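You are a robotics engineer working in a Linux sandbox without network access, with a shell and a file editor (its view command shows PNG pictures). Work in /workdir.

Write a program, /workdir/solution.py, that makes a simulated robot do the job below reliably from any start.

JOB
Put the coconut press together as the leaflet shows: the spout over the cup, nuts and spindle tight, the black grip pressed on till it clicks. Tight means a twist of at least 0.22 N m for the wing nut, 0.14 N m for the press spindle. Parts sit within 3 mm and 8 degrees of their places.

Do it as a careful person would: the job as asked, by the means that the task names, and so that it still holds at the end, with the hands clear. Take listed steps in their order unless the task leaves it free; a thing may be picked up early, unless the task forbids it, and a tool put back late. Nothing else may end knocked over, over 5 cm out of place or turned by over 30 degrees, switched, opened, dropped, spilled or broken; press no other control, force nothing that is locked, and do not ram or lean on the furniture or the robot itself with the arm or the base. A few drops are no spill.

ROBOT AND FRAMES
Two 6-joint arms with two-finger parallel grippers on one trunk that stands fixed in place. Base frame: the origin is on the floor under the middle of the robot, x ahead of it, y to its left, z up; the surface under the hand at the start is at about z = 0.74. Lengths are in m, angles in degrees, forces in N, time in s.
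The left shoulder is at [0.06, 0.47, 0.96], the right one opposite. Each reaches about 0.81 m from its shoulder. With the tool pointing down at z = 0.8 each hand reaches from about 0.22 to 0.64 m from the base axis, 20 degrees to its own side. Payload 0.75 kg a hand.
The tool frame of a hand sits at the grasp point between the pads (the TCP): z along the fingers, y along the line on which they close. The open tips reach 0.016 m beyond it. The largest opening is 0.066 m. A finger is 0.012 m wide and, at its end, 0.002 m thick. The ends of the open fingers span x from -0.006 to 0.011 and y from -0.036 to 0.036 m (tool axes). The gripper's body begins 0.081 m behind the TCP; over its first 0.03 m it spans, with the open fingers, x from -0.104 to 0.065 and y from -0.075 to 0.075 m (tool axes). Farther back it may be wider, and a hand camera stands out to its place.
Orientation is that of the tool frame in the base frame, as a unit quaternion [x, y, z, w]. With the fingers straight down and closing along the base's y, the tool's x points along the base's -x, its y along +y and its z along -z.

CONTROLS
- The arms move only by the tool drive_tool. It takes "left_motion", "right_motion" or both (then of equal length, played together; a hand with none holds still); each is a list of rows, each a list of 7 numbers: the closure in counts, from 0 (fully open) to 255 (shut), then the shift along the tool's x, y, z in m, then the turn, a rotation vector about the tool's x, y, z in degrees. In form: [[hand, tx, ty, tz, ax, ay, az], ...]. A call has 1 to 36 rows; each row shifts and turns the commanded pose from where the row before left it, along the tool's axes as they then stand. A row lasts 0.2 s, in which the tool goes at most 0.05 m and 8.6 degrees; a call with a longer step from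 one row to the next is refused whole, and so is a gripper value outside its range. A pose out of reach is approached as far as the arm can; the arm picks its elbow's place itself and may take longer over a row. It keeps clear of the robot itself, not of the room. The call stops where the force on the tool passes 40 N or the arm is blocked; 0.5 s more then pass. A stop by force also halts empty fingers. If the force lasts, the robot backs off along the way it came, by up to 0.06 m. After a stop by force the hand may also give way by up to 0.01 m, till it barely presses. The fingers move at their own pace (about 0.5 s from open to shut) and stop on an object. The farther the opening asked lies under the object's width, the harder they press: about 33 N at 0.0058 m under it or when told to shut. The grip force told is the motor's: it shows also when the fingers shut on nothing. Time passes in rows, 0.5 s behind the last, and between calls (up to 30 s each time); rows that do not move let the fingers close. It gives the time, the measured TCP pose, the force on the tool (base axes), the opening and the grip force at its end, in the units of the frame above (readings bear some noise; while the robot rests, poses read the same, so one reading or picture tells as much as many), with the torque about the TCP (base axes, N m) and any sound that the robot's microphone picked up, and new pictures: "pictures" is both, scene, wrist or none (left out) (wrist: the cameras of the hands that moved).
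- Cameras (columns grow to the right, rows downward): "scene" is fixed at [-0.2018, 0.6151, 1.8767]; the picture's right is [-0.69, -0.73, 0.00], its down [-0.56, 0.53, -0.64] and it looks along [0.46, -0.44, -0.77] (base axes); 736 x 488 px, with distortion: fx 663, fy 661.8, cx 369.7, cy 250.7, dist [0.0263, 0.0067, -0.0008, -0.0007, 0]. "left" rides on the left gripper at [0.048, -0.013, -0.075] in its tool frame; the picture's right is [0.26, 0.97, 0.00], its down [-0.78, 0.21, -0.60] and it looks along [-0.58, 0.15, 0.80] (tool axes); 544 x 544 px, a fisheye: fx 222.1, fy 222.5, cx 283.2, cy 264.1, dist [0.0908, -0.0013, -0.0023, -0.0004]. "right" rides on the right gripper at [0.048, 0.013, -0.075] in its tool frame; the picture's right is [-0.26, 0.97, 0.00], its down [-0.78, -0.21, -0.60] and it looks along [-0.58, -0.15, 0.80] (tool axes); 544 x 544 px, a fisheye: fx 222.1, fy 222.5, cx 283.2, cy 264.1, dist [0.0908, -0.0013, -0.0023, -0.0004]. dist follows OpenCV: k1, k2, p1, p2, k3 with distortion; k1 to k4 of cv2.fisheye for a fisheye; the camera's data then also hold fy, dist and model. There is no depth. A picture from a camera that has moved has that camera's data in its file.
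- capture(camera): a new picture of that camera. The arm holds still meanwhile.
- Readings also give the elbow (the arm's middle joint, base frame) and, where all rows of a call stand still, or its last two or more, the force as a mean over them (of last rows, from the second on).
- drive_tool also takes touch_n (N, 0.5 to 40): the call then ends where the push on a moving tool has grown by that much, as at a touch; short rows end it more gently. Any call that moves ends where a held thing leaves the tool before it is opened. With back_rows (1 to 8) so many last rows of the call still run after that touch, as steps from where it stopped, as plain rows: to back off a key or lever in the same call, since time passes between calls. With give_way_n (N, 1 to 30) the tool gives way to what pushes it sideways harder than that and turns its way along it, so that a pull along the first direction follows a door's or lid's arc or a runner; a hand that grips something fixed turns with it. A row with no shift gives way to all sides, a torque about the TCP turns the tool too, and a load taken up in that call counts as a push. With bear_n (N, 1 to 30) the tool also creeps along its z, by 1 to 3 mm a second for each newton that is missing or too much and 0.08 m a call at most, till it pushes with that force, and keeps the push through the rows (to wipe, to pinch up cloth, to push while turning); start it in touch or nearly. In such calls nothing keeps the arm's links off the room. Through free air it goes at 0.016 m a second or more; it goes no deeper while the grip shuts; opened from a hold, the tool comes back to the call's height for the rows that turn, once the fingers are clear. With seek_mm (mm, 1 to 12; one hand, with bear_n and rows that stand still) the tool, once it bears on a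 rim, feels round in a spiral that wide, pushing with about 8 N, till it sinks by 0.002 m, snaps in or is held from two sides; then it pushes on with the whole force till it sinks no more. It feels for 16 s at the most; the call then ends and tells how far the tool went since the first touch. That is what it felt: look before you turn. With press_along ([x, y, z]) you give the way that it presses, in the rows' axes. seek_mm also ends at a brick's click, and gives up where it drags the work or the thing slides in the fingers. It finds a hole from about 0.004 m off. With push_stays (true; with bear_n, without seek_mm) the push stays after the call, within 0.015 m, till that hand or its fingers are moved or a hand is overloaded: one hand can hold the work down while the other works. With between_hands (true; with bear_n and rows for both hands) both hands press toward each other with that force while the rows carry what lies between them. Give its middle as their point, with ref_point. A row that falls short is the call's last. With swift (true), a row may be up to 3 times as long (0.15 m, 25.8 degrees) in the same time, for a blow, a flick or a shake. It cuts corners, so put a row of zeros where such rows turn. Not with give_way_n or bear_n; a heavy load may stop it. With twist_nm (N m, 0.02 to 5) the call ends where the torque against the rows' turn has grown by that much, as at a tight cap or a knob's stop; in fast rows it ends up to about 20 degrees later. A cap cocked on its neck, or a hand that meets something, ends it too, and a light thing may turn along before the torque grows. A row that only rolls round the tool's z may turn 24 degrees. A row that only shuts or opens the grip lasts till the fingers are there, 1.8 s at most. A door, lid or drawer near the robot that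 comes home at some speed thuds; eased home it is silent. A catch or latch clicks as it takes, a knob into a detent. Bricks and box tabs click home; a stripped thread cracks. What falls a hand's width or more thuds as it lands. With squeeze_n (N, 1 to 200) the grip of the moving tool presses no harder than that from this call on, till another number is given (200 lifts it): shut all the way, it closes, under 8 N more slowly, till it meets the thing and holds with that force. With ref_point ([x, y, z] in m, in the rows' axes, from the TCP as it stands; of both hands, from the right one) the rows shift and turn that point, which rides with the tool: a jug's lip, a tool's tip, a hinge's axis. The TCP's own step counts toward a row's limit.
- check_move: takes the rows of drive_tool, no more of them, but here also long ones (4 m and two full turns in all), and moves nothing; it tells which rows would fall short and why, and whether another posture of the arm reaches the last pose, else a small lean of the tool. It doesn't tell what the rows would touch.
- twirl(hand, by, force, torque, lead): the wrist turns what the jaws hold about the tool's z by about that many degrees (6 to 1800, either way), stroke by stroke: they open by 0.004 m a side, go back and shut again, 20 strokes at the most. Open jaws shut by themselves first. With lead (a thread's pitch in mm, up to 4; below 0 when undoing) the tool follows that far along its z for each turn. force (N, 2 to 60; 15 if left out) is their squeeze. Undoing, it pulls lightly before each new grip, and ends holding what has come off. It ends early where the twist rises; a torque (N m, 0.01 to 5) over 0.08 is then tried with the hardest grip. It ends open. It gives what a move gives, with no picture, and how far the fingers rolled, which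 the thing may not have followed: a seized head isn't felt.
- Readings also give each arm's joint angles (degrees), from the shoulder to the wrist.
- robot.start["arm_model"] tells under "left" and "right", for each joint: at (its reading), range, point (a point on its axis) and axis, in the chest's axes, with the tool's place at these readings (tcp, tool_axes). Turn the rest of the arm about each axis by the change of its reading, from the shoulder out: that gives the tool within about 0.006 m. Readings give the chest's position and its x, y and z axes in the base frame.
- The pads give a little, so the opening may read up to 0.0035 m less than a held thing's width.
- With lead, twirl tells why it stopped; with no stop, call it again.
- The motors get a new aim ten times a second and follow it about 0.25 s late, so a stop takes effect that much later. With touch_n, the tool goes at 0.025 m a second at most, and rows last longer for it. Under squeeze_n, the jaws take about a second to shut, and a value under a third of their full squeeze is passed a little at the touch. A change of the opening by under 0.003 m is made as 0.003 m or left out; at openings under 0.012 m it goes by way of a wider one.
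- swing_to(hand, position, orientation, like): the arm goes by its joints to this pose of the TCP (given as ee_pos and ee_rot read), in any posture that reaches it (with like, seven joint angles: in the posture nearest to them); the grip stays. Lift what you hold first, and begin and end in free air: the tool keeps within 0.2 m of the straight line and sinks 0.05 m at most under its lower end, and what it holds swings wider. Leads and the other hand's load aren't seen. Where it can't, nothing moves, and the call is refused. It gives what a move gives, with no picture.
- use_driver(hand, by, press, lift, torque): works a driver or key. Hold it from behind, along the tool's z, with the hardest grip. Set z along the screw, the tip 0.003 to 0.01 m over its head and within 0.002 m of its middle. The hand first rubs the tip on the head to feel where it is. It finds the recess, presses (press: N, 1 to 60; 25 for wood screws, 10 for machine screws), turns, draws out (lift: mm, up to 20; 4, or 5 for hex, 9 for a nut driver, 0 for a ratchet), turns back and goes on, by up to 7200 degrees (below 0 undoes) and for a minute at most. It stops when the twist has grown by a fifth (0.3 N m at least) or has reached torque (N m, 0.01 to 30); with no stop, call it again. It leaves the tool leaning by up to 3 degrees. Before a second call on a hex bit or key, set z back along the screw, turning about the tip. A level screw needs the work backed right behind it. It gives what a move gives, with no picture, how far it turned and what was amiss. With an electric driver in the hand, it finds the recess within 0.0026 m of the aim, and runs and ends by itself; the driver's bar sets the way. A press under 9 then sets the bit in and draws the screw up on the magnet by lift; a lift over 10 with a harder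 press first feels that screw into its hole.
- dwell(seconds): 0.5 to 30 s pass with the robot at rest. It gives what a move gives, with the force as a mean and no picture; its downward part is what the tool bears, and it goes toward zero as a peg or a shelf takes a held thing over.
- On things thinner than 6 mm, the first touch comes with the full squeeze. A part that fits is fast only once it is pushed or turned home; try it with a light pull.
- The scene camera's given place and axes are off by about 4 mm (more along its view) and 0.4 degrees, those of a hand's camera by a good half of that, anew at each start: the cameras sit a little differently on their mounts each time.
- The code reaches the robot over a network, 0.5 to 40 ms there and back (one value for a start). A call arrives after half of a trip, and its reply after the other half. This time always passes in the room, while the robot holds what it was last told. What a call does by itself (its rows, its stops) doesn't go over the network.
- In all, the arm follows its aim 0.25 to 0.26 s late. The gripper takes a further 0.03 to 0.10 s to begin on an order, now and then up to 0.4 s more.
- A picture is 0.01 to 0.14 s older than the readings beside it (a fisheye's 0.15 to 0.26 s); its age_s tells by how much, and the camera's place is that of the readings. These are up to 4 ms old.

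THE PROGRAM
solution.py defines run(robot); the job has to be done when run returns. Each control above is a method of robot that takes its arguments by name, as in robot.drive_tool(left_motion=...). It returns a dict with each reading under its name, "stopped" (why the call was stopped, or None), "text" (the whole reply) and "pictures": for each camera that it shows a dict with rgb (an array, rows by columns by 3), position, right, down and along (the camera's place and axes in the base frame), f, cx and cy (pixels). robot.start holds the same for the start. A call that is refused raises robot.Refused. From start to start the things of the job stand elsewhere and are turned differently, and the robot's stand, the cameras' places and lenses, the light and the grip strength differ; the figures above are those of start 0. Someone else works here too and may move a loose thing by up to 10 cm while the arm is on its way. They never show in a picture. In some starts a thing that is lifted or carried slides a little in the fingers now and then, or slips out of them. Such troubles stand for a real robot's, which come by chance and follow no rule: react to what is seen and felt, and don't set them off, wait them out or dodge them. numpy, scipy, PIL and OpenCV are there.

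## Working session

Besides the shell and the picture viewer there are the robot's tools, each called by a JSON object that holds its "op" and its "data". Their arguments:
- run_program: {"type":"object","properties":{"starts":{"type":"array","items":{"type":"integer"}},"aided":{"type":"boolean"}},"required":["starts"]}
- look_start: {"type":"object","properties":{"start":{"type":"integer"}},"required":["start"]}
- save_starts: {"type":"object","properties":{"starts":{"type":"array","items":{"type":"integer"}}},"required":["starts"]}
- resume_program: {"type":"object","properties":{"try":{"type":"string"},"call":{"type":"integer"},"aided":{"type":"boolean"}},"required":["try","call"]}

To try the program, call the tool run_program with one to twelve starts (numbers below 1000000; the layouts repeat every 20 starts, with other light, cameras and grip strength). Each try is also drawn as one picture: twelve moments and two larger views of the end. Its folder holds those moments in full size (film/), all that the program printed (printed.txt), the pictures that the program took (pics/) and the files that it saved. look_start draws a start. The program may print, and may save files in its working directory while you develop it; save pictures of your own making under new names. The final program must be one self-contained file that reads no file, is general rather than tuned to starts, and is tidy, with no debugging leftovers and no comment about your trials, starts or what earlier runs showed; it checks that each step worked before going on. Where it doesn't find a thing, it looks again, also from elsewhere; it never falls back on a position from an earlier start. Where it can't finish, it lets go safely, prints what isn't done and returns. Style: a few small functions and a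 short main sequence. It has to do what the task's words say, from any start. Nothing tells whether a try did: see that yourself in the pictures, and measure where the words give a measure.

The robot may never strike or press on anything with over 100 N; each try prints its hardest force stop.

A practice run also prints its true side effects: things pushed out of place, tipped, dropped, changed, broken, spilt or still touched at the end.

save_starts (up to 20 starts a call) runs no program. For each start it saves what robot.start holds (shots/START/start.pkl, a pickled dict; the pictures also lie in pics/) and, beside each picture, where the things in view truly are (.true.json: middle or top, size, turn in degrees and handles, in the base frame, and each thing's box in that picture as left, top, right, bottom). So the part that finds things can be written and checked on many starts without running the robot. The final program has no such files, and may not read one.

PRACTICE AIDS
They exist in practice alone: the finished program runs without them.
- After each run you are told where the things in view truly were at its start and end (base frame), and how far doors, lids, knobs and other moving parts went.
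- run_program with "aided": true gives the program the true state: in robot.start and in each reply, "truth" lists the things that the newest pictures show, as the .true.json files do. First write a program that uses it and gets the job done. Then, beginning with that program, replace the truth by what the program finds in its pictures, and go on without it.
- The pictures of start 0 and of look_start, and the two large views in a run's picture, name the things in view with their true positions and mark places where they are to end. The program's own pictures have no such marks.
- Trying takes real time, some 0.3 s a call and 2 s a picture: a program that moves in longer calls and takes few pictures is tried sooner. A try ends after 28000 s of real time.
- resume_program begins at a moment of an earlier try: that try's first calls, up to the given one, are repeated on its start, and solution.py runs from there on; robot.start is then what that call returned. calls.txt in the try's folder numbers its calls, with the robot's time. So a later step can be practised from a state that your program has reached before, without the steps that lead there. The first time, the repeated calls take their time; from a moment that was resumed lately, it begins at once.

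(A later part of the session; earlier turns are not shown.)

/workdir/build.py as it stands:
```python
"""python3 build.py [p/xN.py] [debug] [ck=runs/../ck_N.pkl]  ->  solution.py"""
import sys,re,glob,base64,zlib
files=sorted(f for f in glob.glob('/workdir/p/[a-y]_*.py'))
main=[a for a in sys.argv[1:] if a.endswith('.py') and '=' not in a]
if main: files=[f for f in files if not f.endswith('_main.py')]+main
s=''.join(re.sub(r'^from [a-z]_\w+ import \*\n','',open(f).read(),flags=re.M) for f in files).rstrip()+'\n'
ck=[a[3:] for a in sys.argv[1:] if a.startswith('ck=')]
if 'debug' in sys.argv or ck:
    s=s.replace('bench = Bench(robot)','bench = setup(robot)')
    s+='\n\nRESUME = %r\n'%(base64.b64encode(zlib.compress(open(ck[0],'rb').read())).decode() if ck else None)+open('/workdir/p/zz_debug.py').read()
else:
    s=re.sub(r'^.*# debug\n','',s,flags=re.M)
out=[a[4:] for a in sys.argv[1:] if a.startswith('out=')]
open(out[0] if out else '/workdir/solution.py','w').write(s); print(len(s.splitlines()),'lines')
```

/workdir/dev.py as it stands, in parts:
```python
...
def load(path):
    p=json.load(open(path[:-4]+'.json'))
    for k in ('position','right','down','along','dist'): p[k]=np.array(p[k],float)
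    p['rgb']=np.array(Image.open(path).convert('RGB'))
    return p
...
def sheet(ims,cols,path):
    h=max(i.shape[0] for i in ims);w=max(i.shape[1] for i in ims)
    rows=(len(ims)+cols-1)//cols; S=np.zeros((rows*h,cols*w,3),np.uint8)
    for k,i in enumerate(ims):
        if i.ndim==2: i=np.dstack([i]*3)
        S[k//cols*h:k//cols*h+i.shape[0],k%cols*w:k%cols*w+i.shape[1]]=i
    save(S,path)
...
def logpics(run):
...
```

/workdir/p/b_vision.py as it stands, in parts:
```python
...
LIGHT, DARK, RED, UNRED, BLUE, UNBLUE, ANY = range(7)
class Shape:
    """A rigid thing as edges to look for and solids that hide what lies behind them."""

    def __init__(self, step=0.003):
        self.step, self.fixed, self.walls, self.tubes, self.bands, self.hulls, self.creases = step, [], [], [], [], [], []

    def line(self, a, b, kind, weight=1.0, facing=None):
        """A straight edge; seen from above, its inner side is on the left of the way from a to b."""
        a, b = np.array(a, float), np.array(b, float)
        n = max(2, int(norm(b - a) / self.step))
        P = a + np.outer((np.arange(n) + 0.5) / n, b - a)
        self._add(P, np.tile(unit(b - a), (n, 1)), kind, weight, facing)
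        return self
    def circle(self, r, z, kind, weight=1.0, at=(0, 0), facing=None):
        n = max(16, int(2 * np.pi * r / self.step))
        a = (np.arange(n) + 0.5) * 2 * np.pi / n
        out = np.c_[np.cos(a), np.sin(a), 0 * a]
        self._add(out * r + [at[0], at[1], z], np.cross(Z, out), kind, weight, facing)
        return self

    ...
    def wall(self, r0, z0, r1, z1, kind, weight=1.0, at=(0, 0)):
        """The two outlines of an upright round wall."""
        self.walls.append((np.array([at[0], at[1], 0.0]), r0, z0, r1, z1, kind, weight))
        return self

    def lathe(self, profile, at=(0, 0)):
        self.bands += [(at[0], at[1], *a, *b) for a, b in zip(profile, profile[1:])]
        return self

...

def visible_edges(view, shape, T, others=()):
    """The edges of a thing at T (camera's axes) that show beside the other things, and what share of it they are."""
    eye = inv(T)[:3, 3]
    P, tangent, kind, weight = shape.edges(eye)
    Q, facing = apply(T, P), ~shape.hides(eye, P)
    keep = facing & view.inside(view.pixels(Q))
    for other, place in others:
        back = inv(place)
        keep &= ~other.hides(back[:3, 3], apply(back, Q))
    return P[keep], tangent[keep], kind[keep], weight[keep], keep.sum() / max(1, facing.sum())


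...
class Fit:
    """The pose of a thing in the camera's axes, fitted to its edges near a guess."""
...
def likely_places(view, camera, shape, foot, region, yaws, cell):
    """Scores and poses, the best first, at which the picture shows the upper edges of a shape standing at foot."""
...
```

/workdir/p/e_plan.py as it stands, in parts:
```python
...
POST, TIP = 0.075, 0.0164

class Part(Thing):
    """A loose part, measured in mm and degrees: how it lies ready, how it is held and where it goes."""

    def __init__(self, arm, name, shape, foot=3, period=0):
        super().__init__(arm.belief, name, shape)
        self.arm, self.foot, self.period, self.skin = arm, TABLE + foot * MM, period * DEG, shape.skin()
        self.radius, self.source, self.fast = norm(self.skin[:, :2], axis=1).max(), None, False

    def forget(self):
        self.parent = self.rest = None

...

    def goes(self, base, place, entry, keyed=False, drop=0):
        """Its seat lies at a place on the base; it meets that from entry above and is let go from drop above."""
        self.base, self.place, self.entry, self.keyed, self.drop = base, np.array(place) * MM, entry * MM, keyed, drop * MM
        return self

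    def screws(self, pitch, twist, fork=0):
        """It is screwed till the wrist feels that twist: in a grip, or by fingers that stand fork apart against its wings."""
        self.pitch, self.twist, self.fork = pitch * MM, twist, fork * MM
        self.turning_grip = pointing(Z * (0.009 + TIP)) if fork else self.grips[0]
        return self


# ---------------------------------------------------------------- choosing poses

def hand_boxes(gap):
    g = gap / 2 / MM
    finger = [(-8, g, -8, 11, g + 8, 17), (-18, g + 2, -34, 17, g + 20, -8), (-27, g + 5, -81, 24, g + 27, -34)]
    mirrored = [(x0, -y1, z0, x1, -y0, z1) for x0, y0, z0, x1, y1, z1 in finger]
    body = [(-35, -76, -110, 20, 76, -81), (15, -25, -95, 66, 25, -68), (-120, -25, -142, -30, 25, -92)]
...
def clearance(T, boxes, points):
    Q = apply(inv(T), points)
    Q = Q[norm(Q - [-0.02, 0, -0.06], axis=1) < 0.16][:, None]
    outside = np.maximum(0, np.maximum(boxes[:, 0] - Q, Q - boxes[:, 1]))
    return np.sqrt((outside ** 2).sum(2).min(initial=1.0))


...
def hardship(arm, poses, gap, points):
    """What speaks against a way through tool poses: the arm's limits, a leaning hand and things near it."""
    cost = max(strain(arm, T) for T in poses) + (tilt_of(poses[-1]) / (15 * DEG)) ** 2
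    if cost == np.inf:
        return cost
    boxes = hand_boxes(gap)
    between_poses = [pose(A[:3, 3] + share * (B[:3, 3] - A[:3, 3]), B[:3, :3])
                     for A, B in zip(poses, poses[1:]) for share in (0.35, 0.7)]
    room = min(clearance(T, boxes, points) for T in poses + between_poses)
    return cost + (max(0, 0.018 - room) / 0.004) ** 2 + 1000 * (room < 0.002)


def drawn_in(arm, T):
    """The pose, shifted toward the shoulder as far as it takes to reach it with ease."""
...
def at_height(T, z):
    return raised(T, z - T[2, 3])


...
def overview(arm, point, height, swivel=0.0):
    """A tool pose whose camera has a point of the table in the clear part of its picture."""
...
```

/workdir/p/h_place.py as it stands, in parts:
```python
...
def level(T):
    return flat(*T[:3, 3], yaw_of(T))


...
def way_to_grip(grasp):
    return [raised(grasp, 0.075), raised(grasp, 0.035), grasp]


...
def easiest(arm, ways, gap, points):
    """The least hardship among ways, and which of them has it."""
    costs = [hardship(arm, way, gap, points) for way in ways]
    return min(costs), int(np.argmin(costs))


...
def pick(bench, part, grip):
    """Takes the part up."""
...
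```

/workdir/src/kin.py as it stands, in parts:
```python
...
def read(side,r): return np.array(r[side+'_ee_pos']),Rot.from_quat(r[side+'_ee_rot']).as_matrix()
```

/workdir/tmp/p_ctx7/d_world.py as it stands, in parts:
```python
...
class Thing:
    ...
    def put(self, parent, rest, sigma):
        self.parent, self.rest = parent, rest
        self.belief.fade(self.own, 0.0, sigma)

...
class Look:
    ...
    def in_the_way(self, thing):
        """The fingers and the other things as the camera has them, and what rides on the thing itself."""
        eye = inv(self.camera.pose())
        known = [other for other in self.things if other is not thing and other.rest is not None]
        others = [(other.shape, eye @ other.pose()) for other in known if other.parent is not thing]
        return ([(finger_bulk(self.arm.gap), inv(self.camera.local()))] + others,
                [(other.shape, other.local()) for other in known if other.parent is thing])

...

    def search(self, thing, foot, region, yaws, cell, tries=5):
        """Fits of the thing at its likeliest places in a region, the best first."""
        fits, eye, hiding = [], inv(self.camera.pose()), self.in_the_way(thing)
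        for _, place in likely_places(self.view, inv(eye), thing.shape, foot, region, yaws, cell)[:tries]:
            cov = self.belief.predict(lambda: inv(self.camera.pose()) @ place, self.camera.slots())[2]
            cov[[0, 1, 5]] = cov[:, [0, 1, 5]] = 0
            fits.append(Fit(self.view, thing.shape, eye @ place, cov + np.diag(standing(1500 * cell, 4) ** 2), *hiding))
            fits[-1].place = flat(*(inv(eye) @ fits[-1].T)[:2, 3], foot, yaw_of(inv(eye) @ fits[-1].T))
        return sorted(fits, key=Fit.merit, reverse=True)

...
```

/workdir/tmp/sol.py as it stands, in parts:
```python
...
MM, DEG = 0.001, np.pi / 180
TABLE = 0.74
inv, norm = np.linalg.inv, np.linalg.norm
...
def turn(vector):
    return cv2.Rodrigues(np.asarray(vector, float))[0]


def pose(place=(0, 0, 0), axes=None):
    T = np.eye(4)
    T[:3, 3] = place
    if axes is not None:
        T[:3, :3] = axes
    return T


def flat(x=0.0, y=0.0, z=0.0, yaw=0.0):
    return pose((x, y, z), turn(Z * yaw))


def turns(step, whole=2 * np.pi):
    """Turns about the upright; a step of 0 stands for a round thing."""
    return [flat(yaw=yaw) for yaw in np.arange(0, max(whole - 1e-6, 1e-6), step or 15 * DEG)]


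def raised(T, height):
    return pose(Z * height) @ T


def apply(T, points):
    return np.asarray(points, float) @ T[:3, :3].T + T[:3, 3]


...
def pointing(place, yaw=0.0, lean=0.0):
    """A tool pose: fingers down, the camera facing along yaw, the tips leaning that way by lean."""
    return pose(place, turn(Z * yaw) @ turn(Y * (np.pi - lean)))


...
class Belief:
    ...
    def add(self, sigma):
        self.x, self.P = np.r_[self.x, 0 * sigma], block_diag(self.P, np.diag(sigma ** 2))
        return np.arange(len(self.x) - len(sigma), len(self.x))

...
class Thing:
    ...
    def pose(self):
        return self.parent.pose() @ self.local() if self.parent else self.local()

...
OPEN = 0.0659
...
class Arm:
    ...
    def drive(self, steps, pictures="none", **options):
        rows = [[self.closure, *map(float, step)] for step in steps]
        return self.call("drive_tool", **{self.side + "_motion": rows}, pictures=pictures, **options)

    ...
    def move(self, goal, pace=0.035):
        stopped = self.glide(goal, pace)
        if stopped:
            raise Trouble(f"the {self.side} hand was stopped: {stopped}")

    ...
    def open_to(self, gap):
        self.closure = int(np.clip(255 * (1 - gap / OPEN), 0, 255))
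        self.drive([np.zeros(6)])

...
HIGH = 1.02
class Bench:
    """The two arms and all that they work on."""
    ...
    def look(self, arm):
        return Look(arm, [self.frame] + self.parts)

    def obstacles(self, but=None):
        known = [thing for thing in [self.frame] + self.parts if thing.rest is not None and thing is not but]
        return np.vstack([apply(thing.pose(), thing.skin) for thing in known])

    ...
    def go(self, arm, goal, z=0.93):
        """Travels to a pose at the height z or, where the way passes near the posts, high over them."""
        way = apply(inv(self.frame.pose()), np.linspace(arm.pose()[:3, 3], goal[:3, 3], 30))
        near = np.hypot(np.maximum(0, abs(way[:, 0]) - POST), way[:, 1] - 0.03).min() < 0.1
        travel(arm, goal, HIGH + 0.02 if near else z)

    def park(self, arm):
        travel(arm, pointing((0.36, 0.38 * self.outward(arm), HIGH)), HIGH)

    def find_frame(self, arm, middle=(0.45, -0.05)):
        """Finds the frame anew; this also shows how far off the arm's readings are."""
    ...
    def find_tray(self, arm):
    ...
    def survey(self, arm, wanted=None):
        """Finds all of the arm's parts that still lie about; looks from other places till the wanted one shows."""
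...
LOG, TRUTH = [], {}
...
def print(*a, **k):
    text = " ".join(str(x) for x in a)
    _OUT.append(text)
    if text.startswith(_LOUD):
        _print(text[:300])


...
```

```bash
cd /workdir
cp -r p tmp/p_ctx8
cat > p/x14.py <<'E'
from i_screw import *


def true_of(name, near):
    key = name.split()[-1]
    same = [t for t in TRUTH.get("now", []) if key in t["name"] and "tray" not in t["name"]]
    return min(same, key=lambda t: norm(np.array(t["centre"][:2]) - near[:2])) if same else None


def run(robot):
    bench = Bench(robot)
    rng = np.random.default_rng(int(abs(robot.start["left_ee_pos"][1]) * 1e4))
    for arm in (bench.left, bench.right):
        arm.move(drawn_in(arm, at_height(arm.pose(), HIGH + 0.01)))
    bench.find_tray(bench.left)
    bench.find_frame(bench.right)
    bench.find_tray(bench.right)
    orders = {bench.right: [bench.star, bench.nuts[0], bench.nuts[1], *bench.washers, bench.bar, bench.spindle, *bench.spacers],
              bench.left: [bench.cup, bench.strainer, bench.pan, bench.plunger, bench.basket]}
    for arm, parts in orders.items():
        bench.survey(arm)
        for part in parts:
            try:
                if part.rest is None:
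                    continue
                points = bench.obstacles(but=part)
                grips = [T @ g for g in part.grips[:2] for T in turns(part.period)]
                grip = grips[easiest(arm, [way_to_grip(level(part.pose()) @ g) for g in grips], part.width + 0.024, points)[1]]
                pick(bench, part, grip)
                up, tip = rng.uniform(0.02, 0.08), rng.uniform(-6, 6)
                arm.move(raised(arm.pose(), up) @ pose(rng.normal(size=3) * [0.005, 0.005, 0], turn(Y * tip * DEG)))
                near = part.pose()[:3, 3]
                arm.open_to(min(OPEN, part.width + 0.006))
                arm.drive([np.zeros(6)] * 8)
                part.forget()
                arm.open_to(OPEN)
                bench.go(arm, overview(arm, bench.trays[arm][:2, 3], 0.31, 0), 0.96)
                bench.look(arm)
                t = true_of(part.name, near)
                print("JUDGE", SPY.n, part.name, "fall %.0f tip %.0f" % ((near[2] - part.foot) * 1e3, tip), (np.array(t["centre"]) - near)[:2] * 1e3, t["centre"], t["yaw"], t["tilt"], t["foot_top_z"])
                if t["tilt"] > 5:
                    for swivel in (0, 70):
                        bench.go(arm, overview(arm, t["centre"], 0.19, swivel * DEG), 0.9)
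                        bench.look(arm)
            except (Trouble, TypeError) as trouble:
                print("JUDGE", part.name, trouble)
                arm.open_to(OPEN)
                arm.move(drawn_in(arm, raised(arm.pose(), 0.05)))
        bench.park(arm)
E
python3 build.py p/x14.py debug
```

```text
1745 lines
```

{"op": "run_program", "data": {"starts": [0,3,4,10], "aided": true}}

```text
start 0: the program ran to its end; ended at 497 s after 322 calls; force stops 0; side effects: none; picture: runs/030_start0/film.png
truly, at the start (base frame, m): press frame middle [0.437, -0.037, 0.842], turned -169.0 degrees; milk cup middle [0.344, 0.246, 0.764], turned -87.0 degrees; milk strainer middle [0.349, 0.362, 0.755], turned -87.0 degrees; drip pan middle [0.516, 0.371, 0.757], turned -87.0 degrees; press basket middle [0.549, 0.249, 0.778], turned -87.0 degrees; plunger middle [0.447, 0.248, 0.762], turned -87.0 degrees; post spacer middle [0.486, -0.232, 0.763], turned -87.0 degrees; post spacer middle [0.488, -0.287, 0.763], turned -87.0 degrees; cross bar middle [0.565, -0.313, 0.75], turned -87.0 degrees; thick washer middle [0.416, -0.235, 0.757], turned -87.0 degrees; thick washer middle [0.418, -0.29, 0.757], turned -87.0 degrees; wing nut middle [0.341, -0.243, 0.754], turned -87.0 degrees; wing nut middle [0.344, -0.315, 0.754], turned -87.0 degrees; press spindle middle [0.492, -0.377, 0.776], turned -87.0 degrees; star grip middle [0.398, -0.391, 0.757], turned -87.0 degrees; fittings tray middle [0.455, -0.318, 0.755], turned -87.0 degrees
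truly, at the end (base frame, m): press frame middle [0.437, -0.037, 0.842], turned -169.0 degrees; milk cup middle [0.333, 0.254, 0.764], turned -87.0 degrees; milk strainer middle [0.341, 0.37, 0.755], turned -87.0 degrees; drip pan middle [0.518, 0.369, 0.757], turned -89.0 degrees; press basket middle [0.547, 0.251, 0.778], turned -87.0 degrees; plunger middle [0.445, 0.248, 0.762], turned -87.0 degrees; post spacer middle [0.476, -0.221, 0.763], turned -88.0 degrees; post spacer middle [0.497, -0.31, 0.753], turned -159.0 degrees; cross bar middle [0.561, -0.315, 0.75], turned -88.0 degrees; thick washer middle [0.415, -0.235, 0.757], turned -87.0 degrees; thick washer middle [0.446, -0.301, 0.745], turned -135.0 degrees; wing nut middle [0.346, -0.246, 0.754], turned -88.0 degrees; wing nut middle [0.343, -0.315, 0.754], turned -87.0 degrees; press spindle middle [0.49, -0.377, 0.776], turned -99.0 degrees; star grip middle [0.396, -0.397, 0.757], turned -87.0 degrees; fittings tray middle [0.453, -0.319, 0.755], turned -87.0 degrees
JUDGE 29 star grip fall 93 tip 1 [11.09  0.17] [0.398, -0.397, 0.757] -87.0 0 [0.743, 0.772]
JUDGE 52 wing nut fall 90 tip -5 [10.48  0.11] [0.344, -0.315, 0.754] -87.0 0 [0.743, 0.765]
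JUDGE 70 wing nut fall 103 tip 3 [10.32  2.05] [0.347, -0.246, 0.754] -87.0 0 [0.743, 0.765]
JUDGE 89 washer fall 80 tip 2 [32.3  -6.92] [0.447, -0.301, 0.745] -135.0 180 [0.743, 0.747]
JUDGE 120 washer fall 115 tip -5 [12.05  1.34] [0.416, -0.235, 0.757] -87.0 0 [0.755, 0.759]
JUDGE 140 cross bar fall 90 tip 0 [9.17 1.14] [0.562, -0.314, 0.75] -87.0 0 [0.743, 0.757]
JUDGE 161 spindle fall 109 tip 2 [13.53  1.03] [0.491, -0.377, 0.776] -99.0 0 [0.746, 0.806]
JUDGE 180 spacer fall 55 tip -2 [ 9.   -0.11] [0.476, -0.221, 0.763] -88.0 0 [0.743, 0.783]
JUDGE 200 spacer fall 81 tip 0 [ 16.54 -20.12] [0.497, -0.31, 0.753] -159.0 90 [0.74, 0.766]
JUDGE 234 cup fall 75 tip 1 [-5.67  4.54] [0.333, 0.254, 0.764] -87.0 0 [0.743, 0.785]
JUDGE 253 strainer fall 86 tip 5 [-4.85  1.84] [0.341, 0.37, 0.755] -87.0 0 [0.743, 0.767]
JUDGE 271 drip pan fall 87 tip 1 [-15.38  -1.44] [0.518, 0.369, 0.757] -89.0 0 [0.743, 0.771]
JUDGE 290 plunger fall 106 tip 2 [-1.61 -0.32] [0.445, 0.248, 0.762] -87.0 0 [0.743, 0.781]
JUDGE 319 basket fall 108 tip 4 [-2.75 -1.19] [0.547, 0.251, 0.778] -87.0 0 [0.743, 0.813]
calls 322 cpu 16

start 3: the program ran to its end; ended at 537 s after 348 calls; force stops 0; side effects: none; picture: runs/030_start3/film.png
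truly, at the start (base frame, m): press frame middle [0.46, 0.016, 0.842], turned -172.0 degrees; milk cup middle [0.343, 0.263, 0.764], turned -95.0 degrees; milk strainer middle [0.364, 0.376, 0.755], turned -95.0 degrees; drip pan middle [0.531, 0.362, 0.757], turned -95.0 degrees; press basket middle [0.547, 0.236, 0.778], turned -95.0 degrees; plunger middle [0.446, 0.25, 0.762], turned -95.0 degrees; post spacer middle [0.501, -0.178, 0.763], turned -89.0 degrees; post spacer middle [0.502, -0.233, 0.763], turned -89.0 degrees; cross bar middle [0.577, -0.262, 0.75], turned -89.0 degrees; thick washer middle [0.431, -0.179, 0.757], turned -89.0 degrees; thick washer middle [0.432, -0.234, 0.757], turned -89.0 degrees; wing nut middle [0.356, -0.186, 0.754], turned -89.0 degrees; wing nut middle [0.357, -0.257, 0.754], turned -89.0 degrees; press spindle middle [0.503, -0.323, 0.776], turned -89.0 degrees; star grip middle [0.408, -0.335, 0.757], turned -89.0 degrees; fittings tray middle [0.467, -0.264, 0.755], turned -89.0 degrees
truly, at the end (base frame, m): press frame middle [0.46, 0.016, 0.842], turned -172.0 degrees; milk cup middle [0.333, 0.269, 0.764], turned -96.0 degrees; milk strainer middle [0.36, 0.389, 0.755], turned -95.0 degrees; drip pan middle [0.534, 0.359, 0.757], turned -95.0 degrees; press basket middle [0.542, 0.237, 0.778], turned -93.0 degrees; plunger middle [0.446, 0.254, 0.762], turned -96.0 degrees; post spacer middle [0.5, -0.179, 0.763], turned -88.0 degrees; post spacer middle [0.533, -0.226, 0.753], turned -78.0 degrees; cross bar middle [0.574, -0.258, 0.75], turned -89.0 degrees; thick washer middle [0.439, -0.157, 0.745], turned 64.0 degrees; thick washer middle [0.41, -0.213, 0.745], turned 177.0 degrees; wing nut middle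 [0.363, -0.185, 0.754], turned -91.0 degrees; wing nut middle [0.354, -0.255, 0.754], turned -89.0 degrees; press spindle middle [0.502, -0.324, 0.776], turned -90.0 degrees; star grip middle [0.401, -0.343, 0.757], turned -89.0 degrees; basket tray middle [0.454, 0.317, 0.748], turned -95.0 degrees
JUDGE 29 star grip fall 73 tip -1 [6.51 6.2 ] [0.401, -0.342, 0.757] -89.0 0 [0.743, 0.772]
JUDGE 51 wing nut fall 108 tip 5 [6.12 7.09] [0.355, -0.254, 0.754] -89.0 0 [0.743, 0.765]
JUDGE 70 wing nut fall 96 tip -6 [2.07 4.91] [0.364, -0.184, 0.754] -91.0 0 [0.743, 0.765]
JUDGE 92 washer fall 76 tip -1 [-11.69  23.35] [0.411, -0.212, 0.745] 177.0 180 [0.743, 0.747]
JUDGE 119 washer fall 113 tip 6 [ 9.69 23.32] [0.439, -0.157, 0.745] 64.0 180 [0.743, 0.747]
JUDGE 152 cross bar fall 109 tip -3 [2.99 8.54] [0.574, -0.258, 0.75] -89.0 0 [0.743, 0.757]
JUDGE 179 spindle fall 95 tip -4 [0.36 4.14] [0.502, -0.324, 0.776] -90.0 0 [0.746, 0.806]
JUDGE 202 spacer fall 107 tip 3 [1.92 6.62] [0.5, -0.179, 0.763] -88.0 0 [0.743, 0.783]
JUDGE 228 spacer fall 102 tip -1 [27.88 13.44] [0.533, -0.226, 0.753] -78.0 90 [0.74, 0.766]
JUDGE 260 cup fall 117 tip 2 [-2.95  1.48] [0.333, 0.269, 0.764] -96.0 0 [0.743, 0.785]
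JUDGE 281 strainer fall 71 tip 4 [-4.5   2.08] [0.36, 0.389, 0.755] -95.0 0 [0.743, 0.767]
JUDGE 304 drip pan fall 64 tip -5 [-13.77   0.72] [0.534, 0.359, 0.757] -95.0 0 [0.743, 0.771]
JUDGE 322 plunger fall 87 tip 1 [ 0.56 -0.44] [0.446, 0.254, 0.762] -96.0 0 [0.743, 0.781]
JUDGE 345 basket fall 94 tip 5 [-1.32 -0.98] [0.542, 0.237, 0.778] -93.0 0 [0.743, 0.813]
calls 348 cpu 16

start 4: the program ran to its end; ended at 525 s after 328 calls; force stops 0; side effects: none; picture: runs/030_start4/film.png
truly, at the start (base frame, m): press frame middle [0.506, -0.003, 0.842], turned -165.0 degrees; milk cup middle [0.335, 0.28, 0.764], turned -94.0 degrees; milk strainer middle [0.353, 0.394, 0.755], turned -94.0 degrees; drip pan middle [0.52, 0.384, 0.757], turned -94.0 degrees; press basket middle [0.539, 0.258, 0.778], turned -94.0 degrees; plunger middle [0.437, 0.27, 0.762], turned -94.0 degrees; post spacer middle [0.507, -0.187, 0.763], turned -89.0 degrees; post spacer middle [0.508, -0.242, 0.763], turned -89.0 degrees; cross bar middle [0.584, -0.27, 0.75], turned -89.0 degrees; thick washer middle [0.437, -0.188, 0.757], turned -89.0 degrees; thick washer middle [0.438, -0.243, 0.757], turned -89.0 degrees; wing nut middle [0.362, -0.195, 0.754], turned -89.0 degrees; wing nut middle [0.364, -0.267, 0.754], turned -89.0 degrees; press spindle middle [0.51, -0.332, 0.776], turned -89.0 degrees; star grip middle [0.415, -0.344, 0.757], turned -89.0 degrees; fittings tray middle [0.474, -0.273, 0.755], turned -89.0 degrees
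truly, at the end (base frame, m): press frame middle [0.506, -0.003, 0.842], turned -165.0 degrees; milk cup middle [0.342, 0.274, 0.764], turned -94.0 degrees; milk strainer middle [0.351, 0.393, 0.755], turned -94.0 degrees; drip pan middle [0.52, 0.384, 0.757], turned -94.0 degrees; press basket middle [0.533, 0.262, 0.778], turned -95.0 degrees; plunger middle [0.434, 0.277, 0.762], turned -94.0 degrees; post spacer middle [0.544, -0.164, 0.753], turned -69.0 degrees; post spacer middle [0.519, -0.204, 0.753], turned -25.0 degrees; cross bar middle [0.577, -0.273, 0.75], turned -88.0 degrees; thick washer middle [0.436, -0.19, 0.757], turned -88.0 degrees; thick washer middle [0.423, -0.221, 0.745], turned 152.0 degrees; wing nut middle [0.366, -0.194, 0.754], turned -89.0 degrees; wing nut middle [0.377, -0.268, 0.754], turned -89.0 degrees; press spindle middle [0.543, -0.374, 0.758], turned -145.0 degrees; star grip middle [0.402, -0.357, 0.757], turned -88.0 degrees; basket tray middle [0.444, 0.337, 0.748], turned -94.0 degrees
JUDGE 29 star grip fall 64 tip 4 [-1.45 -4.56] [0.403, -0.356, 0.757] -88.0 0 [0.743, 0.772]
JUDGE 48 wing nut fall 86 tip -5 [ 7.4  -1.22] [0.378, -0.266, 0.754] -89.0 0 [0.743, 0.765]
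JUDGE 72 wing nut fall 75 tip 1 [ 7.08 -2.04] [0.367, -0.193, 0.754] -89.0 0 [0.743, 0.765]
JUDGE 94 washer fall 77 tip 1 [-6.46 18.31] [0.424, -0.22, 0.745] 152.0 180 [0.743, 0.747]
JUDGE 121 washer fall 108 tip 3 [ 5.72 -0.19] [0.437, -0.189, 0.757] -88.0 0 [0.755, 0.759]
JUDGE 140 cross bar fall 53 tip 3 [ 5.99 -2.7 ] [0.578, -0.272, 0.75] -89.0 0 [0.743, 0.757]
JUDGE 163 spindle fall 83 tip 4 [ 40.08 -32.27] [0.543, -0.374, 0.758] -146.0 90 [0.741, 0.775]
JUDGE 190 spacer fall 70 tip -6 [34.6  11.29] [0.543, -0.17, 0.753] -59.0 90 [0.74, 0.766]
JUDGE 215 spacer fall 78 tip -3 [14.15 26.7 ] [0.519, -0.204, 0.753] -25.0 90 [0.741, 0.765]
JUDGE 256 cup fall 67 tip -3 [ 2.69 -7.72] [0.342, 0.274, 0.764] -94.0 0 [0.743, 0.785]
JUDGE 278 strainer fall 82 tip -2 [ 1.59 -8.99] [0.351, 0.393, 0.755] -94.0 0 [0.743, 0.767]
JUDGE drip pan the drip pan is no longer where it was
JUDGE 304 plunger fall 76 tip 3 [ -1.64 -10.82] [0.434, 0.277, 0.762] -94.0 0 [0.743, 0.781]
JUDGE 325 basket fall 110 tip 1 [ -2.46 -11.14] [0.533, 0.262, 0.778] -95.0 0 [0.743, 0.813]
calls 328 cpu 16

start 10: the program ran to its end; ended at 515 s after 329 calls; force stops 0; side effects: none; picture: runs/030_start10/film.png
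truly, at the start (base frame, m): press frame middle [0.452, 0.031, 0.842], turned 159.0 degrees; milk cup middle [0.34, 0.322, 0.764], turned -101.0 degrees; milk strainer middle [0.371, 0.433, 0.755], turned -101.0 degrees; drip pan middle [0.536, 0.403, 0.757], turned -101.0 degrees; press basket middle [0.54, 0.276, 0.778], turned -101.0 degrees; plunger middle [0.44, 0.299, 0.762], turned -101.0 degrees; post spacer middle [0.494, -0.221, 0.763], turned -89.0 degrees; post spacer middle [0.495, -0.276, 0.763], turned -89.0 degrees; cross bar middle [0.57, -0.306, 0.75], turned -89.0 degrees; thick washer middle [0.424, -0.222, 0.757], turned -89.0 degrees; thick washer middle [0.425, -0.277, 0.757], turned -89.0 degrees; wing nut middle [0.349, -0.228, 0.754], turned -90.0 degrees; wing nut middle [0.35, -0.3, 0.754], turned -89.0 degrees; press spindle middle [0.495, -0.366, 0.776], turned -89.0 degrees; star grip middle [0.401, -0.377, 0.757], turned -89.0 degrees; fittings tray middle [0.46, -0.307, 0.755], turned -89.0 degrees
truly, at the end (base frame, m): press frame middle [0.452, 0.031, 0.842], turned 159.0 degrees; milk cup middle [0.35, 0.311, 0.764], turned -100.0 degrees; milk strainer middle [0.381, 0.439, 0.755], turned -101.0 degrees; drip pan middle [0.537, 0.407, 0.757], turned -101.0 degrees; press basket middle [0.534, 0.285, 0.778], turned -99.0 degrees; plunger middle [0.437, 0.295, 0.762], turned -101.0 degrees; post spacer middle [0.492, -0.223, 0.763], turned -89.0 degrees; post spacer middle [0.454, -0.305, 0.753], turned -53.0 degrees; cross bar middle [0.566, -0.313, 0.75], turned -89.0 degrees; thick washer middle [0.408, -0.239, 0.745], turned -88.0 degrees; thick washer middle [0.393, -0.291, 0.745], turned -47.0 degrees; wing nut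 middle [0.347, -0.234, 0.754], turned -89.0 degrees; wing nut middle [0.338, -0.311, 0.754], turned -89.0 degrees; press spindle middle [0.509, -0.327, 0.758], turned 105.0 degrees; star grip middle [0.402, -0.378, 0.757], turned -89.0 degrees; basket tray middle [0.455, 0.366, 0.748], turned -101.0 degrees
JUDGE 30 star grip fall 95 tip -0 [-4.93 -0.81] [0.403, -0.377, 0.757] -90.0 0 [0.743, 0.772]
JUDGE 49 wing nut fall 114 tip -0 [-5.92 -0.71] [0.339, -0.31, 0.754] -89.0 0 [0.743, 0.765]
JUDGE 67 wing nut fall 116 tip -2 [-6.91 -0.7 ] [0.348, -0.233, 0.754] -90.0 0 [0.743, 0.765]
JUDGE 87 washer fall 72 tip -3 [-33.81 -13.13] [0.394, -0.291, 0.745] -47.0 180 [0.743, 0.747]
JUDGE 116 washer fall 79 tip 2 [-13.72  -6.13] [0.408, -0.238, 0.745] -88.0 0 [0.743, 0.747]
JUDGE 136 cross bar fall 106 tip 1 [-8.23  2.31] [0.566, -0.313, 0.75] -89.0 0 [0.743, 0.757]
JUDGE 157 spindle fall 95 tip 4 [15.52 45.21] [0.51, -0.328, 0.758] 105.0 90 [0.74, 0.776]
JUDGE 186 spacer fall 79 tip 0 [-9.13  0.66] [0.492, -0.223, 0.763] -89.0 0 [0.743, 0.783]
JUDGE 210 spacer fall 85 tip 5 [-40.33 -21.52] [0.454, -0.305, 0.753] -53.0 90 [0.739, 0.767]
JUDGE 240 cup fall 62 tip -3 [ 1.57 -0.84] [0.35, 0.311, 0.764] -100.0 0 [0.743, 0.785]
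JUDGE 267 strainer fall 84 tip -3 [ 7.36 -1.26] [0.38, 0.44, 0.755] -101.0 0 [0.743, 0.767]
JUDGE 287 drip pan fall 107 tip -1 [-12.7   -5.75] [0.537, 0.407, 0.757] -101.0 0 [0.743, 0.771]
JUDGE 307 plunger fall 80 tip 1 [-1.83 -4.2 ] [0.437, 0.295, 0.762] -101.0 0 [0.743, 0.781]
JUDGE 326 basket fall 61 tip 1 [-3.83 -7.06] [0.534, 0.285, 0.778] -99.0 0 [0.743, 0.813]
calls 329 cpu 16
```

```bash
cd /workdir && grep -h "thud\|heard" runs/030_*/debug.txt | cut -c1-150 | head; sed -n 168,188p dev.py; grep -n "def logpics" -A12 dev.py; python3 - <<'E'
from dev import *
ims=[]
for run,ns in (('030_start4',(163,190,215)),('030_start10',(87,157,210))):
    s,L,P=logpics(run)
    keys=sorted(P)
    for n in ns:
        k=[x for x in keys if x>n][0]
        ims.append(np.array(Image.open(P[k]['file']).convert('RGB'))[20:400,80:480])
        print(run,k)
sheet([cv2.resize(i,None,fx=1.35,fy=1.35,interpolation=cv2.INTER_CUBIC) for i in ims],3,'tmp/a.png')
E
```

```text
   #65 drive_tool: None heard: thud
   #115 drive_tool: None heard: thud
   #248 drive_tool: None heard: thud
   #285 drive_tool: None heard: thud
   #314 drive_tool: None heard: thud
   #25 drive_tool: None heard: thud
   #44 drive_tool: None heard: thud
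   #62 drive_tool: None heard: thud
   #131 drive_tool: None heard: thud
   #282 drive_tool: None heard: thud
def mount_of(run,side,start=None):
    import vis,models
    v=vis.View(load(f'/workdir/runs/{run}/pics/000_{side}.png')); G=vis.inv(mount0(side))
    return vis.inv(vis.Fit(v,models.finger_outline(0.0659),G,cov_at(G,vis.spread(2.5,0.2))).T)

def replay(run):
    """start reply, log with pictures loaded lazily"""
    import glob
    L=pickle.load(open(f'/workdir/runs/{run}/log.pkl','rb'))
    fs=sorted(glob.glob(f'/workdir/runs/{run}/pics/*.png'))[3:]
    for e in L:
        for c in e['reply'].get('pictures',{}): e['file']=fs.pop(0); assert e['file'].endswith(c+'.png'); e['side']=c
    return L
def with_rgb(e):
    r=dict(e['reply']);r['pictures']={e['side']:dict(r['pictures'][e['side']],rgb=np.array(Image.open(e['file']).convert('RGB')))};return r
def truth(n):
    t=[]
    for c in ('scene','left','right'):
        for x in json.load(open(f'/workdir/shots/{n}/pics/000_{c}.true.json'))['things']:
            if not any(y['centre']==x['centre'] for y in t): t.append(x)
    return t
202:def logpics(run):
203-    import glob
204-    s,L=pickle.load(open(f'/workdir/runs/{run}/log.pkl','rb'))
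205-    fs=sorted(glob.glob(f'/workdir/runs/{run}/pics/*.png')); meta=[json.load(open(f[:-4]+'.json')) for f in fs]; out={}
206-    for e in L:
207-        for c,p in e['reply'].get('pictures',{}).items():
208-            for f,m in zip(fs,meta):
209-                if f.endswith(c+'.png') and np.allclose(m['position'],p['position'],atol=1e-6): e['file']=f; e['side']=c; out[e['n']]=e; meta.remove(m); fs.remove(f); break
210-    return s,L,out
211-def rows(run,a,b,side='right'):
212-    s,L=pickle.load(open(f'/workdir/runs/{run}/log.pkl','rb'))
213-    for e in L:
214-        if a<=e['n']<=b:
030_start4 166
030_start4 192
030_start4 218
030_start10 90
030_start10 160
030_start10 213
```

View /workdir/tmp/a.png

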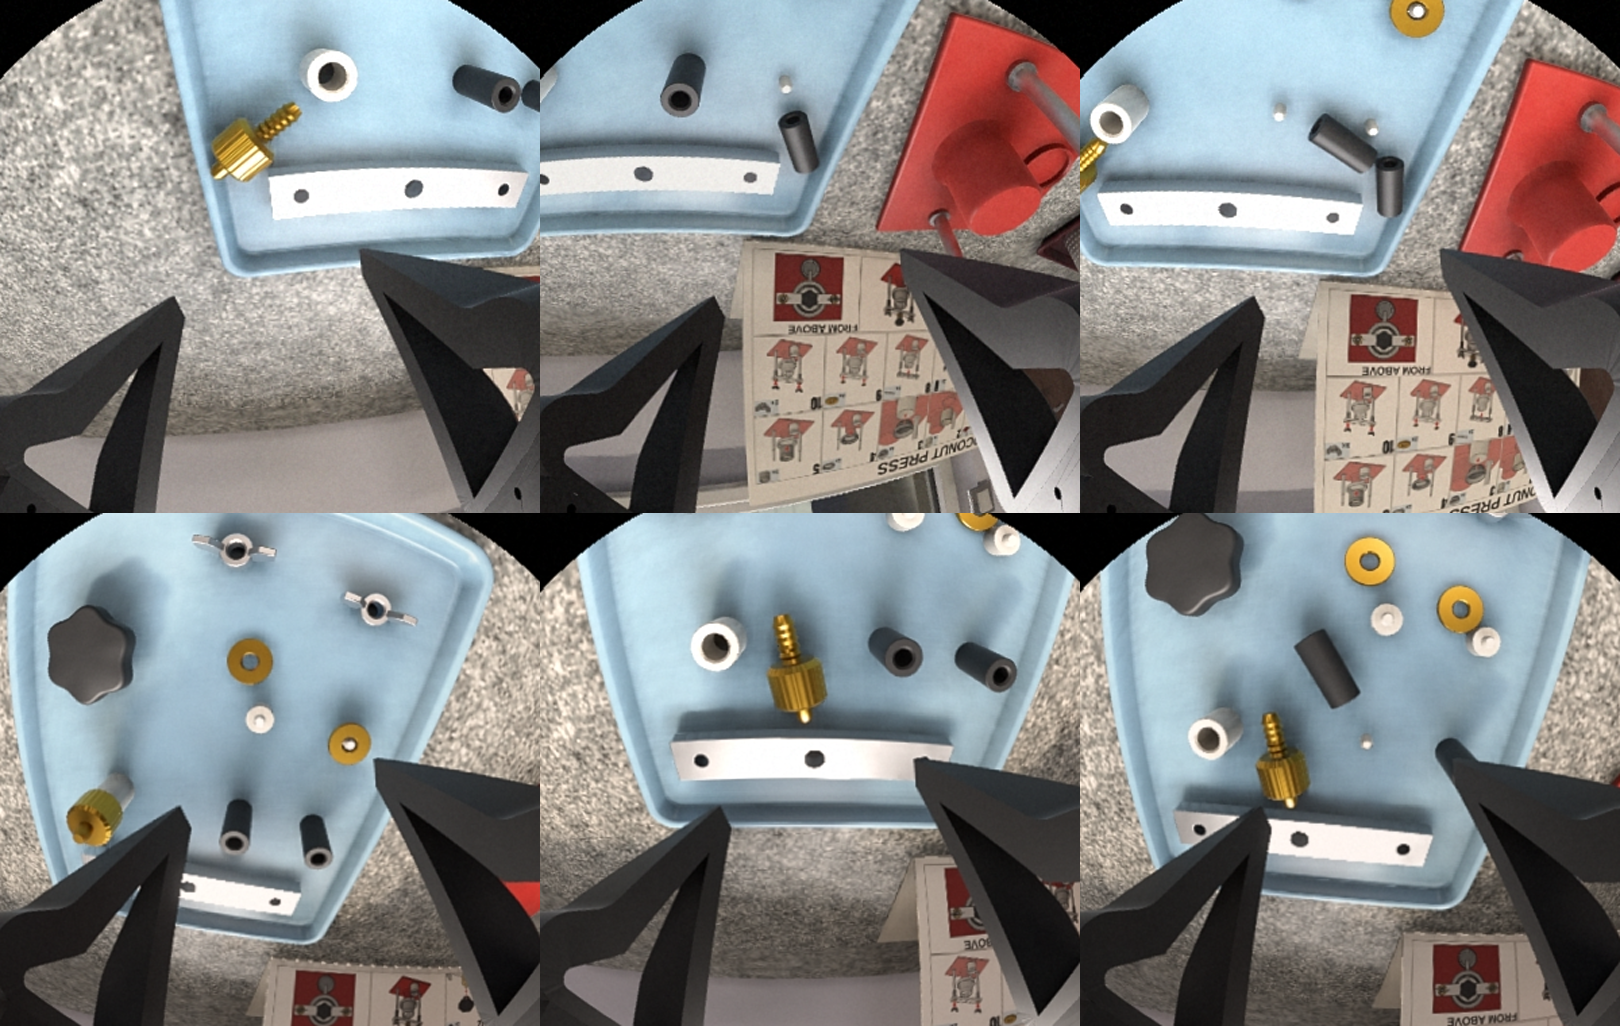

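```bash
cd /workdir && cat > tmp/slides.py <<'E'
import pickle,glob,numpy as np,sys
from scipy.spatial.transform import Rotation as R
for f in sorted(glob.glob('runs/0[23][0-9]_*/log.pkl')):
    run=f.split('/')[1]
    if int(run[:3])<int(sys.argv[1]): continue
    s,L=pickle.load(open(f,'rb')); out=[]; lifts=0
    for side in('left','right'):
        prev=None
        for e in L:
            r=e['reply']
            if side+'_motion' not in e['kw'] or not r.get('truth'): continue
            shut=e['kw'][side+'_motion'][0][0]==255
            p=np.array(r[side+'_ee_pos']); M=R.from_quat(r[side+'_ee_rot']).as_matrix()
            ts=[t for t in r['truth'] if 'tray' not in t['name'] and 'frame' not in t['name']]
            if not shut or not ts: prev=None; continue
            if prev is None:
                t=min(ts,key=lambda t:np.linalg.norm(np.array(t['centre'][:2])-p[:2])+abs(t['foot_top_z'][1]-p[2])); name=t['name']
                if np.linalg.norm(np.array(t['centre'])-p)>0.08: continue
                first=e['n']; lifts+=1
            c=[t for t in ts if t['name']==name]
            if not c: continue
            t=min(c,key=lambda t:np.linalg.norm(np.array(t['centre'])-p))
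            d=(np.array(t['centre'])-p)@M
            if prev is not None and e['n']-first<7 and abs(d[2]-prev[2])>0.0028: out.append('%s#%d(+%d) %s tilt %s'%(name,e['n'],e['n']-first,((d-prev)*1e3).round(0),t['tilt']))
            prev=d
    print(run,lifts,out)
E
python3 tmp/slides.py 26
```

```text
026_start27 22 []
026_start28 22 []
026_start29 22 ['drip pan#263(+4) [-2. -0. -3.] tilt 1']
026_start30 10 []
026_start31 10 ['drip pan#137(+4) [-1.  1.  3.] tilt 1']Traceback (most recent call last):
  File "/workdir/tmp/slides.py", line 17, in <module>
    t=min(ts,key=lambda t:np.linalg.norm(np.array(t['centre'][:2])-p[:2])+abs(t['foot_top_z'][1]-p[2])); name=t['name']
  File "/workdir/tmp/slides.py", line 17, in <lambda>
    t=min(ts,key=lambda t:np.linalg.norm(np.array(t['centre'][:2])-p[:2])+abs(t['foot_top_z'][1]-p[2])); name=t['name']
                                                                              ~^^^^^^^^^^^^^^
KeyError: 'foot_top_z'
```

```bash
cd /workdir && sed -i "s/if 'tray' not in t\['name'\] and 'frame' not in t\['name'\]\]/if 'tray' not in t['name'] and 'frame' not in t['name'] and 'foot_top_z' in t]/" tmp/slides.py && python3 tmp/slides.py 26; python3 - <<'E'
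import pickle
s,L=pickle.load(open('/workdir/runs/028_start32/log.pkl','rb'))
seen=set()
for e in L:
    for t in e['reply'].get('truth') or []:
        if 'foot_top_z' not in t and t['name'] not in seen: seen.add(t['name']); print(e['n'],t)
E
```

```text
026_start27 22 []
026_start28 22 []
026_start29 22 ['drip pan#263(+4) [-2. -0. -3.] tilt 1']
026_start30 10 []
026_start31 10 ['drip pan#137(+4) [-1.  1.  3.] tilt 1']
028_start32 22 []
028_start33 22 ['drip pan#173(+4) [  0.  -3. -10.] tilt 0', 'press basket#206(+4) [-5. -2. -3.] tilt 1']
028_start34 22 ['drip pan#146(+4) [-6. -3. -3.] tilt 0']
028_start35 23 ['drip pan#203(+4) [-13.  -6.   6.] tilt 2', 'plunger#324(+4) [-12.  -4.   4.] tilt 0', 'plunger#326(+6) [-3. -3.  3.] tilt 1', 'cross bar#433(+4) [-0. -3.  4.] tilt 2']
028_start36 22 ['drip pan#175(+4) [ 5.  8. -5.] tilt 1', 'plunger#276(+4) [-1. 10. -4.] tilt 3', 'post spacer#324(+4) [6. 5. 5.] tilt 1']
028_start37 22 ['star grip#896(+6) [-1. -1.  5.] tilt 3']
029_start38 22 ['press spindle#796(+6) [-0. -0.  3.] tilt 1', 'star grip#910(+4) [ 1. -2.  5.] tilt 2']
029_start39 22 ['drip pan#242(+4) [-1. -4. -5.] tilt 1']
029_start60 22 ['drip pan#144(+4) [-7. -4.  3.] tilt 1', 'press basket#183(+4) [ 3. 12. -4.] tilt 1']
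029_start63 22 []
029_start64 22 ['drip pan#232(+4) [ 1. -2. -3.] tilt 1']
029_start70 4 ['drip pan#162(+4) [ 1. -1. -3.] tilt 1', 'press basket#193(+3) [ 52. -22. 117.] tilt 87']
030_start0 14 []
030_start10 14 []
030_start3 14 []
030_start4 13 []
809 {'name': 'blue kerchief', 'centre': [0.487, -0.761, 0.76], 'corners': [[0.456, -0.638, 0.762], [0.499, -0.909, 0.741], [0.529, -0.92, 0.741], [0.485, -0.638, 0.758]], 'top_z': 0.829, 'own_corners': [[0.488, -0.661, 0.74], [0.469, -0.746, 0.743], [0.529, -0.92, 0.741], [0.469, -0.677, 0.764]], 'lies_open': 0.14}
```

```bash
cd /workdir && python3 - <<'E'
import re
def sub(f,a,b,n=1):
    s=open(f).read(); assert s.count(a)>=1,(f,a); assert n!=1 or s.count(a)==1,(f,a,s.count(a)); open(f,'w').write(s.replace(a,b))
# ---- vision
sub('p/b_vision.py','''    """A rigid thing as edges to look for and solids that hide what lies behind them."""
''','''    """A rigid thing as edges to look for and solids that hide what lies behind them."""

    stance = np.eye(4)
''')
sub('p/b_vision.py','''def visible_edges(''','''class Tipped:
    """The shape of a round thing with this profile (mm) that lies on its side; stance is its pose then."""

    step = 0.002

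    def __init__(self, profile, kind):
        profile = MM * np.array(profile)
        self.upright = Shape(self.step).lathe([(0, 0), *profile, (0, profile[-1, 1])]).circle(*profile[0], ANY)
        for low, high in zip(profile, profile[1:]):
            self.upright.circle(*high, ANY)
            if high[1] > low[1]:
                self.upright.wall(*low, *high, kind)
        radius, height = profile.max(0)
        self.stance = pose((0, height / 2, radius), turn(X * np.pi / 2))

    def edges(self, eye):
        P, tangent, kind, weight = self.upright.edges(apply(inv(self.stance), eye))
        return apply(self.stance, P), tangent @ self.stance[:3, :3].T, kind, weight

    def hides(self, eye, P):
        return self.upright.hides(apply(inv(self.stance), eye), apply(inv(self.stance), P))

    def skin(self):
        return apply(self.stance, self.upright.skin())


def visible_edges(''')
# ---- look.search takes a shape
sub('p/d_world.py','''    def search(self, thing, foot, region, yaws, cell, tries=5):
        """Fits of the thing at its likeliest places in a region, the best first."""
        fits, eye, hiding = [], inv(self.camera.pose()), self.in_the_way(thing)
        for _, place in likely_places(self.view, inv(eye), thing.shape, foot, region, yaws, cell)[:tries]:''','''    def search(self, thing, shape, foot, region, yaws, cell, tries):
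        """Fits of the thing, in this shape, at its likeliest places in a region, the best first."""
        fits, eye, hiding = [], inv(self.camera.pose()), self.in_the_way(thing)
        for _, place in likely_places(self.view, inv(eye), shape, foot, region, yaws, cell)[:tries]:''')
sub('p/d_world.py','fits.append(Fit(self.view, thing.shape, eye @ place,','fits.append(Fit(self.view, shape, eye @ place,')
# ---- parts
s=open('p/e_plan.py').read()
a,b=s.index('class Part(Thing):'),s.index('    def goes(self')
s=s[:a]+'''class Lie:
    """A way in which a part can lie, its foot that high over the ground, and the tool's poses on the part that take it so."""

    def __init__(self, shape, foot, period, top, depth, rim=0, shift=3, yaws=(0,), leans=(0, 10, 20, 30, -10, -20)):
        self.shape, self.skin, self.foot, self.period = shape, shape.skin(), foot * MM, period * DEG
        self.depth, self.pinch = depth * MM, pose(Z * (TIP - depth * MM / 2))
        grips = [flat(yaw=(yaw - 90 * side) * DEG) @ pointing((0, side * rim * MM, (top - depth / 2) * MM), 0, lean * DEG)
                 @ pose(-shift * MM * X) @ inv(self.pinch) for yaw in yaws for lean in leans for side in (1, -1)]
        self.grips = [grip for grip in grips if (shape.stance @ grip)[2, 2] < -0.3]


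class Part(Thing):
    """A loose part, measured in mm and degrees: how it lies ready, how it is held and where it goes."""

    def __init__(self, arm, name, shape, foot=0, period=0, peg=(0, 0)):
        super().__init__(arm.belief, name, shape)
        self.arm, self.foot, self.period, self.skin = arm, foot, period * DEG, shape.skin()
        self.radius, self.source, self.fast, self.pitch = norm(self.skin[:, :2], axis=1).max(), None, False, 0
        self.peg = Shape().lathe(MM * np.array([(peg[0], 0), peg])).skin()

    def lay(self, lie, parent, rest, sigma):
        self.lie, self.shape, self.skin = lie, lie.shape, lie.skin
        self.put(parent, rest, sigma)

    def forget(self):
        self.last_place = self.pose()[:2, 3]
        self.parent = self.rest = None

    def held(self, width, top, depth, **grips):
        """The fingers close on that width, their tips that deep under the top."""
        self.width, self.ready = width * MM, Lie(self.shape, self.foot, self.period / DEG, top, depth, **grips)
        self.lies = [self.ready]
        return self

    def falls(self, shape, period, top, depth, **grips):
        """After a fall it may lie on the ground in this shape."""
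        self.lies.append(Lie(shape, 0, period, top, depth, **grips))
        return self

'''+s[b:]
s=s.replace('if fork else self.grips[0]','if fork else self.ready.grips[0]')
s=s.replace('''    room = min(clearance(T, boxes, points) for T in poses + between_poses)
''','''    room = min(clearance(T, boxes, points) for T in poses + between_poses)
    room = min(room, apply(poses[-1], HEELS)[:, 2].min() - TABLE - 0.008)
''')
s=s.replace('''# ---------------------------------------------------------------- choosing poses

''','''# ---------------------------------------------------------------- choosing poses

HEELS = MM * np.array([(x, y * side, z) for x, y, z in ((66, 25, -68), (-120, 25, -92), (0, 76, -81)) for side in (1, -1)])


''')
open('p/e_plan.py','w').write(s)
E
grep -n "part\.depth\|part\.pinch\|part\.grips\|part\.foot\|part\.period\|thing\.period\|\.search(" p/[a-y]_*.py
```

```text
p/d_world.py:291:        fits = [(Fit(self.view, thing.shape, guess @ T, cov, *hiding), T) for T in turns(0, thing.period)]
p/f_bench.py:63:            fit = look.search(self.frame, TABLE, region, np.radians(np.arange(0, 360, 6)), 0.004, 8)[0]
p/f_bench.py:121:        for fit in look.search(part, part.foot, region, np.arange(0, part.period or step, step), 0.0015, 6):
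p/h_place.py:19:    frame, over = bench.frame.pose(), raised(tool, max(part.entry, part.depth) + 0.012)
p/h_place.py:33:    takes, puts = turns(part.period), turns(part.period * part.keyed)
p/h_place.py:35:    for grip in part.grips:
p/h_place.py:58:    if not (holds(part) and look.tracks(part, spread(0.8, 1.5) * slide, spread(5, 12) * slide, 0.3, part.pinch)):
p/h_place.py:82:    part.loosen(np.array([0.5, 1.5, 1, 2, 2, 3]) * spread(1, 1), part.pinch)
p/h_place.py:167:    off, askew = off_seat(bench, part), part.keyed and abs(wrapped(yaw_of(part.local()), part.period)) > 6 * DEG
p/i_screw.py:30:    goal = min((level(part.pose()) @ T @ part.turning_grip for T in turns(part.period)),
```

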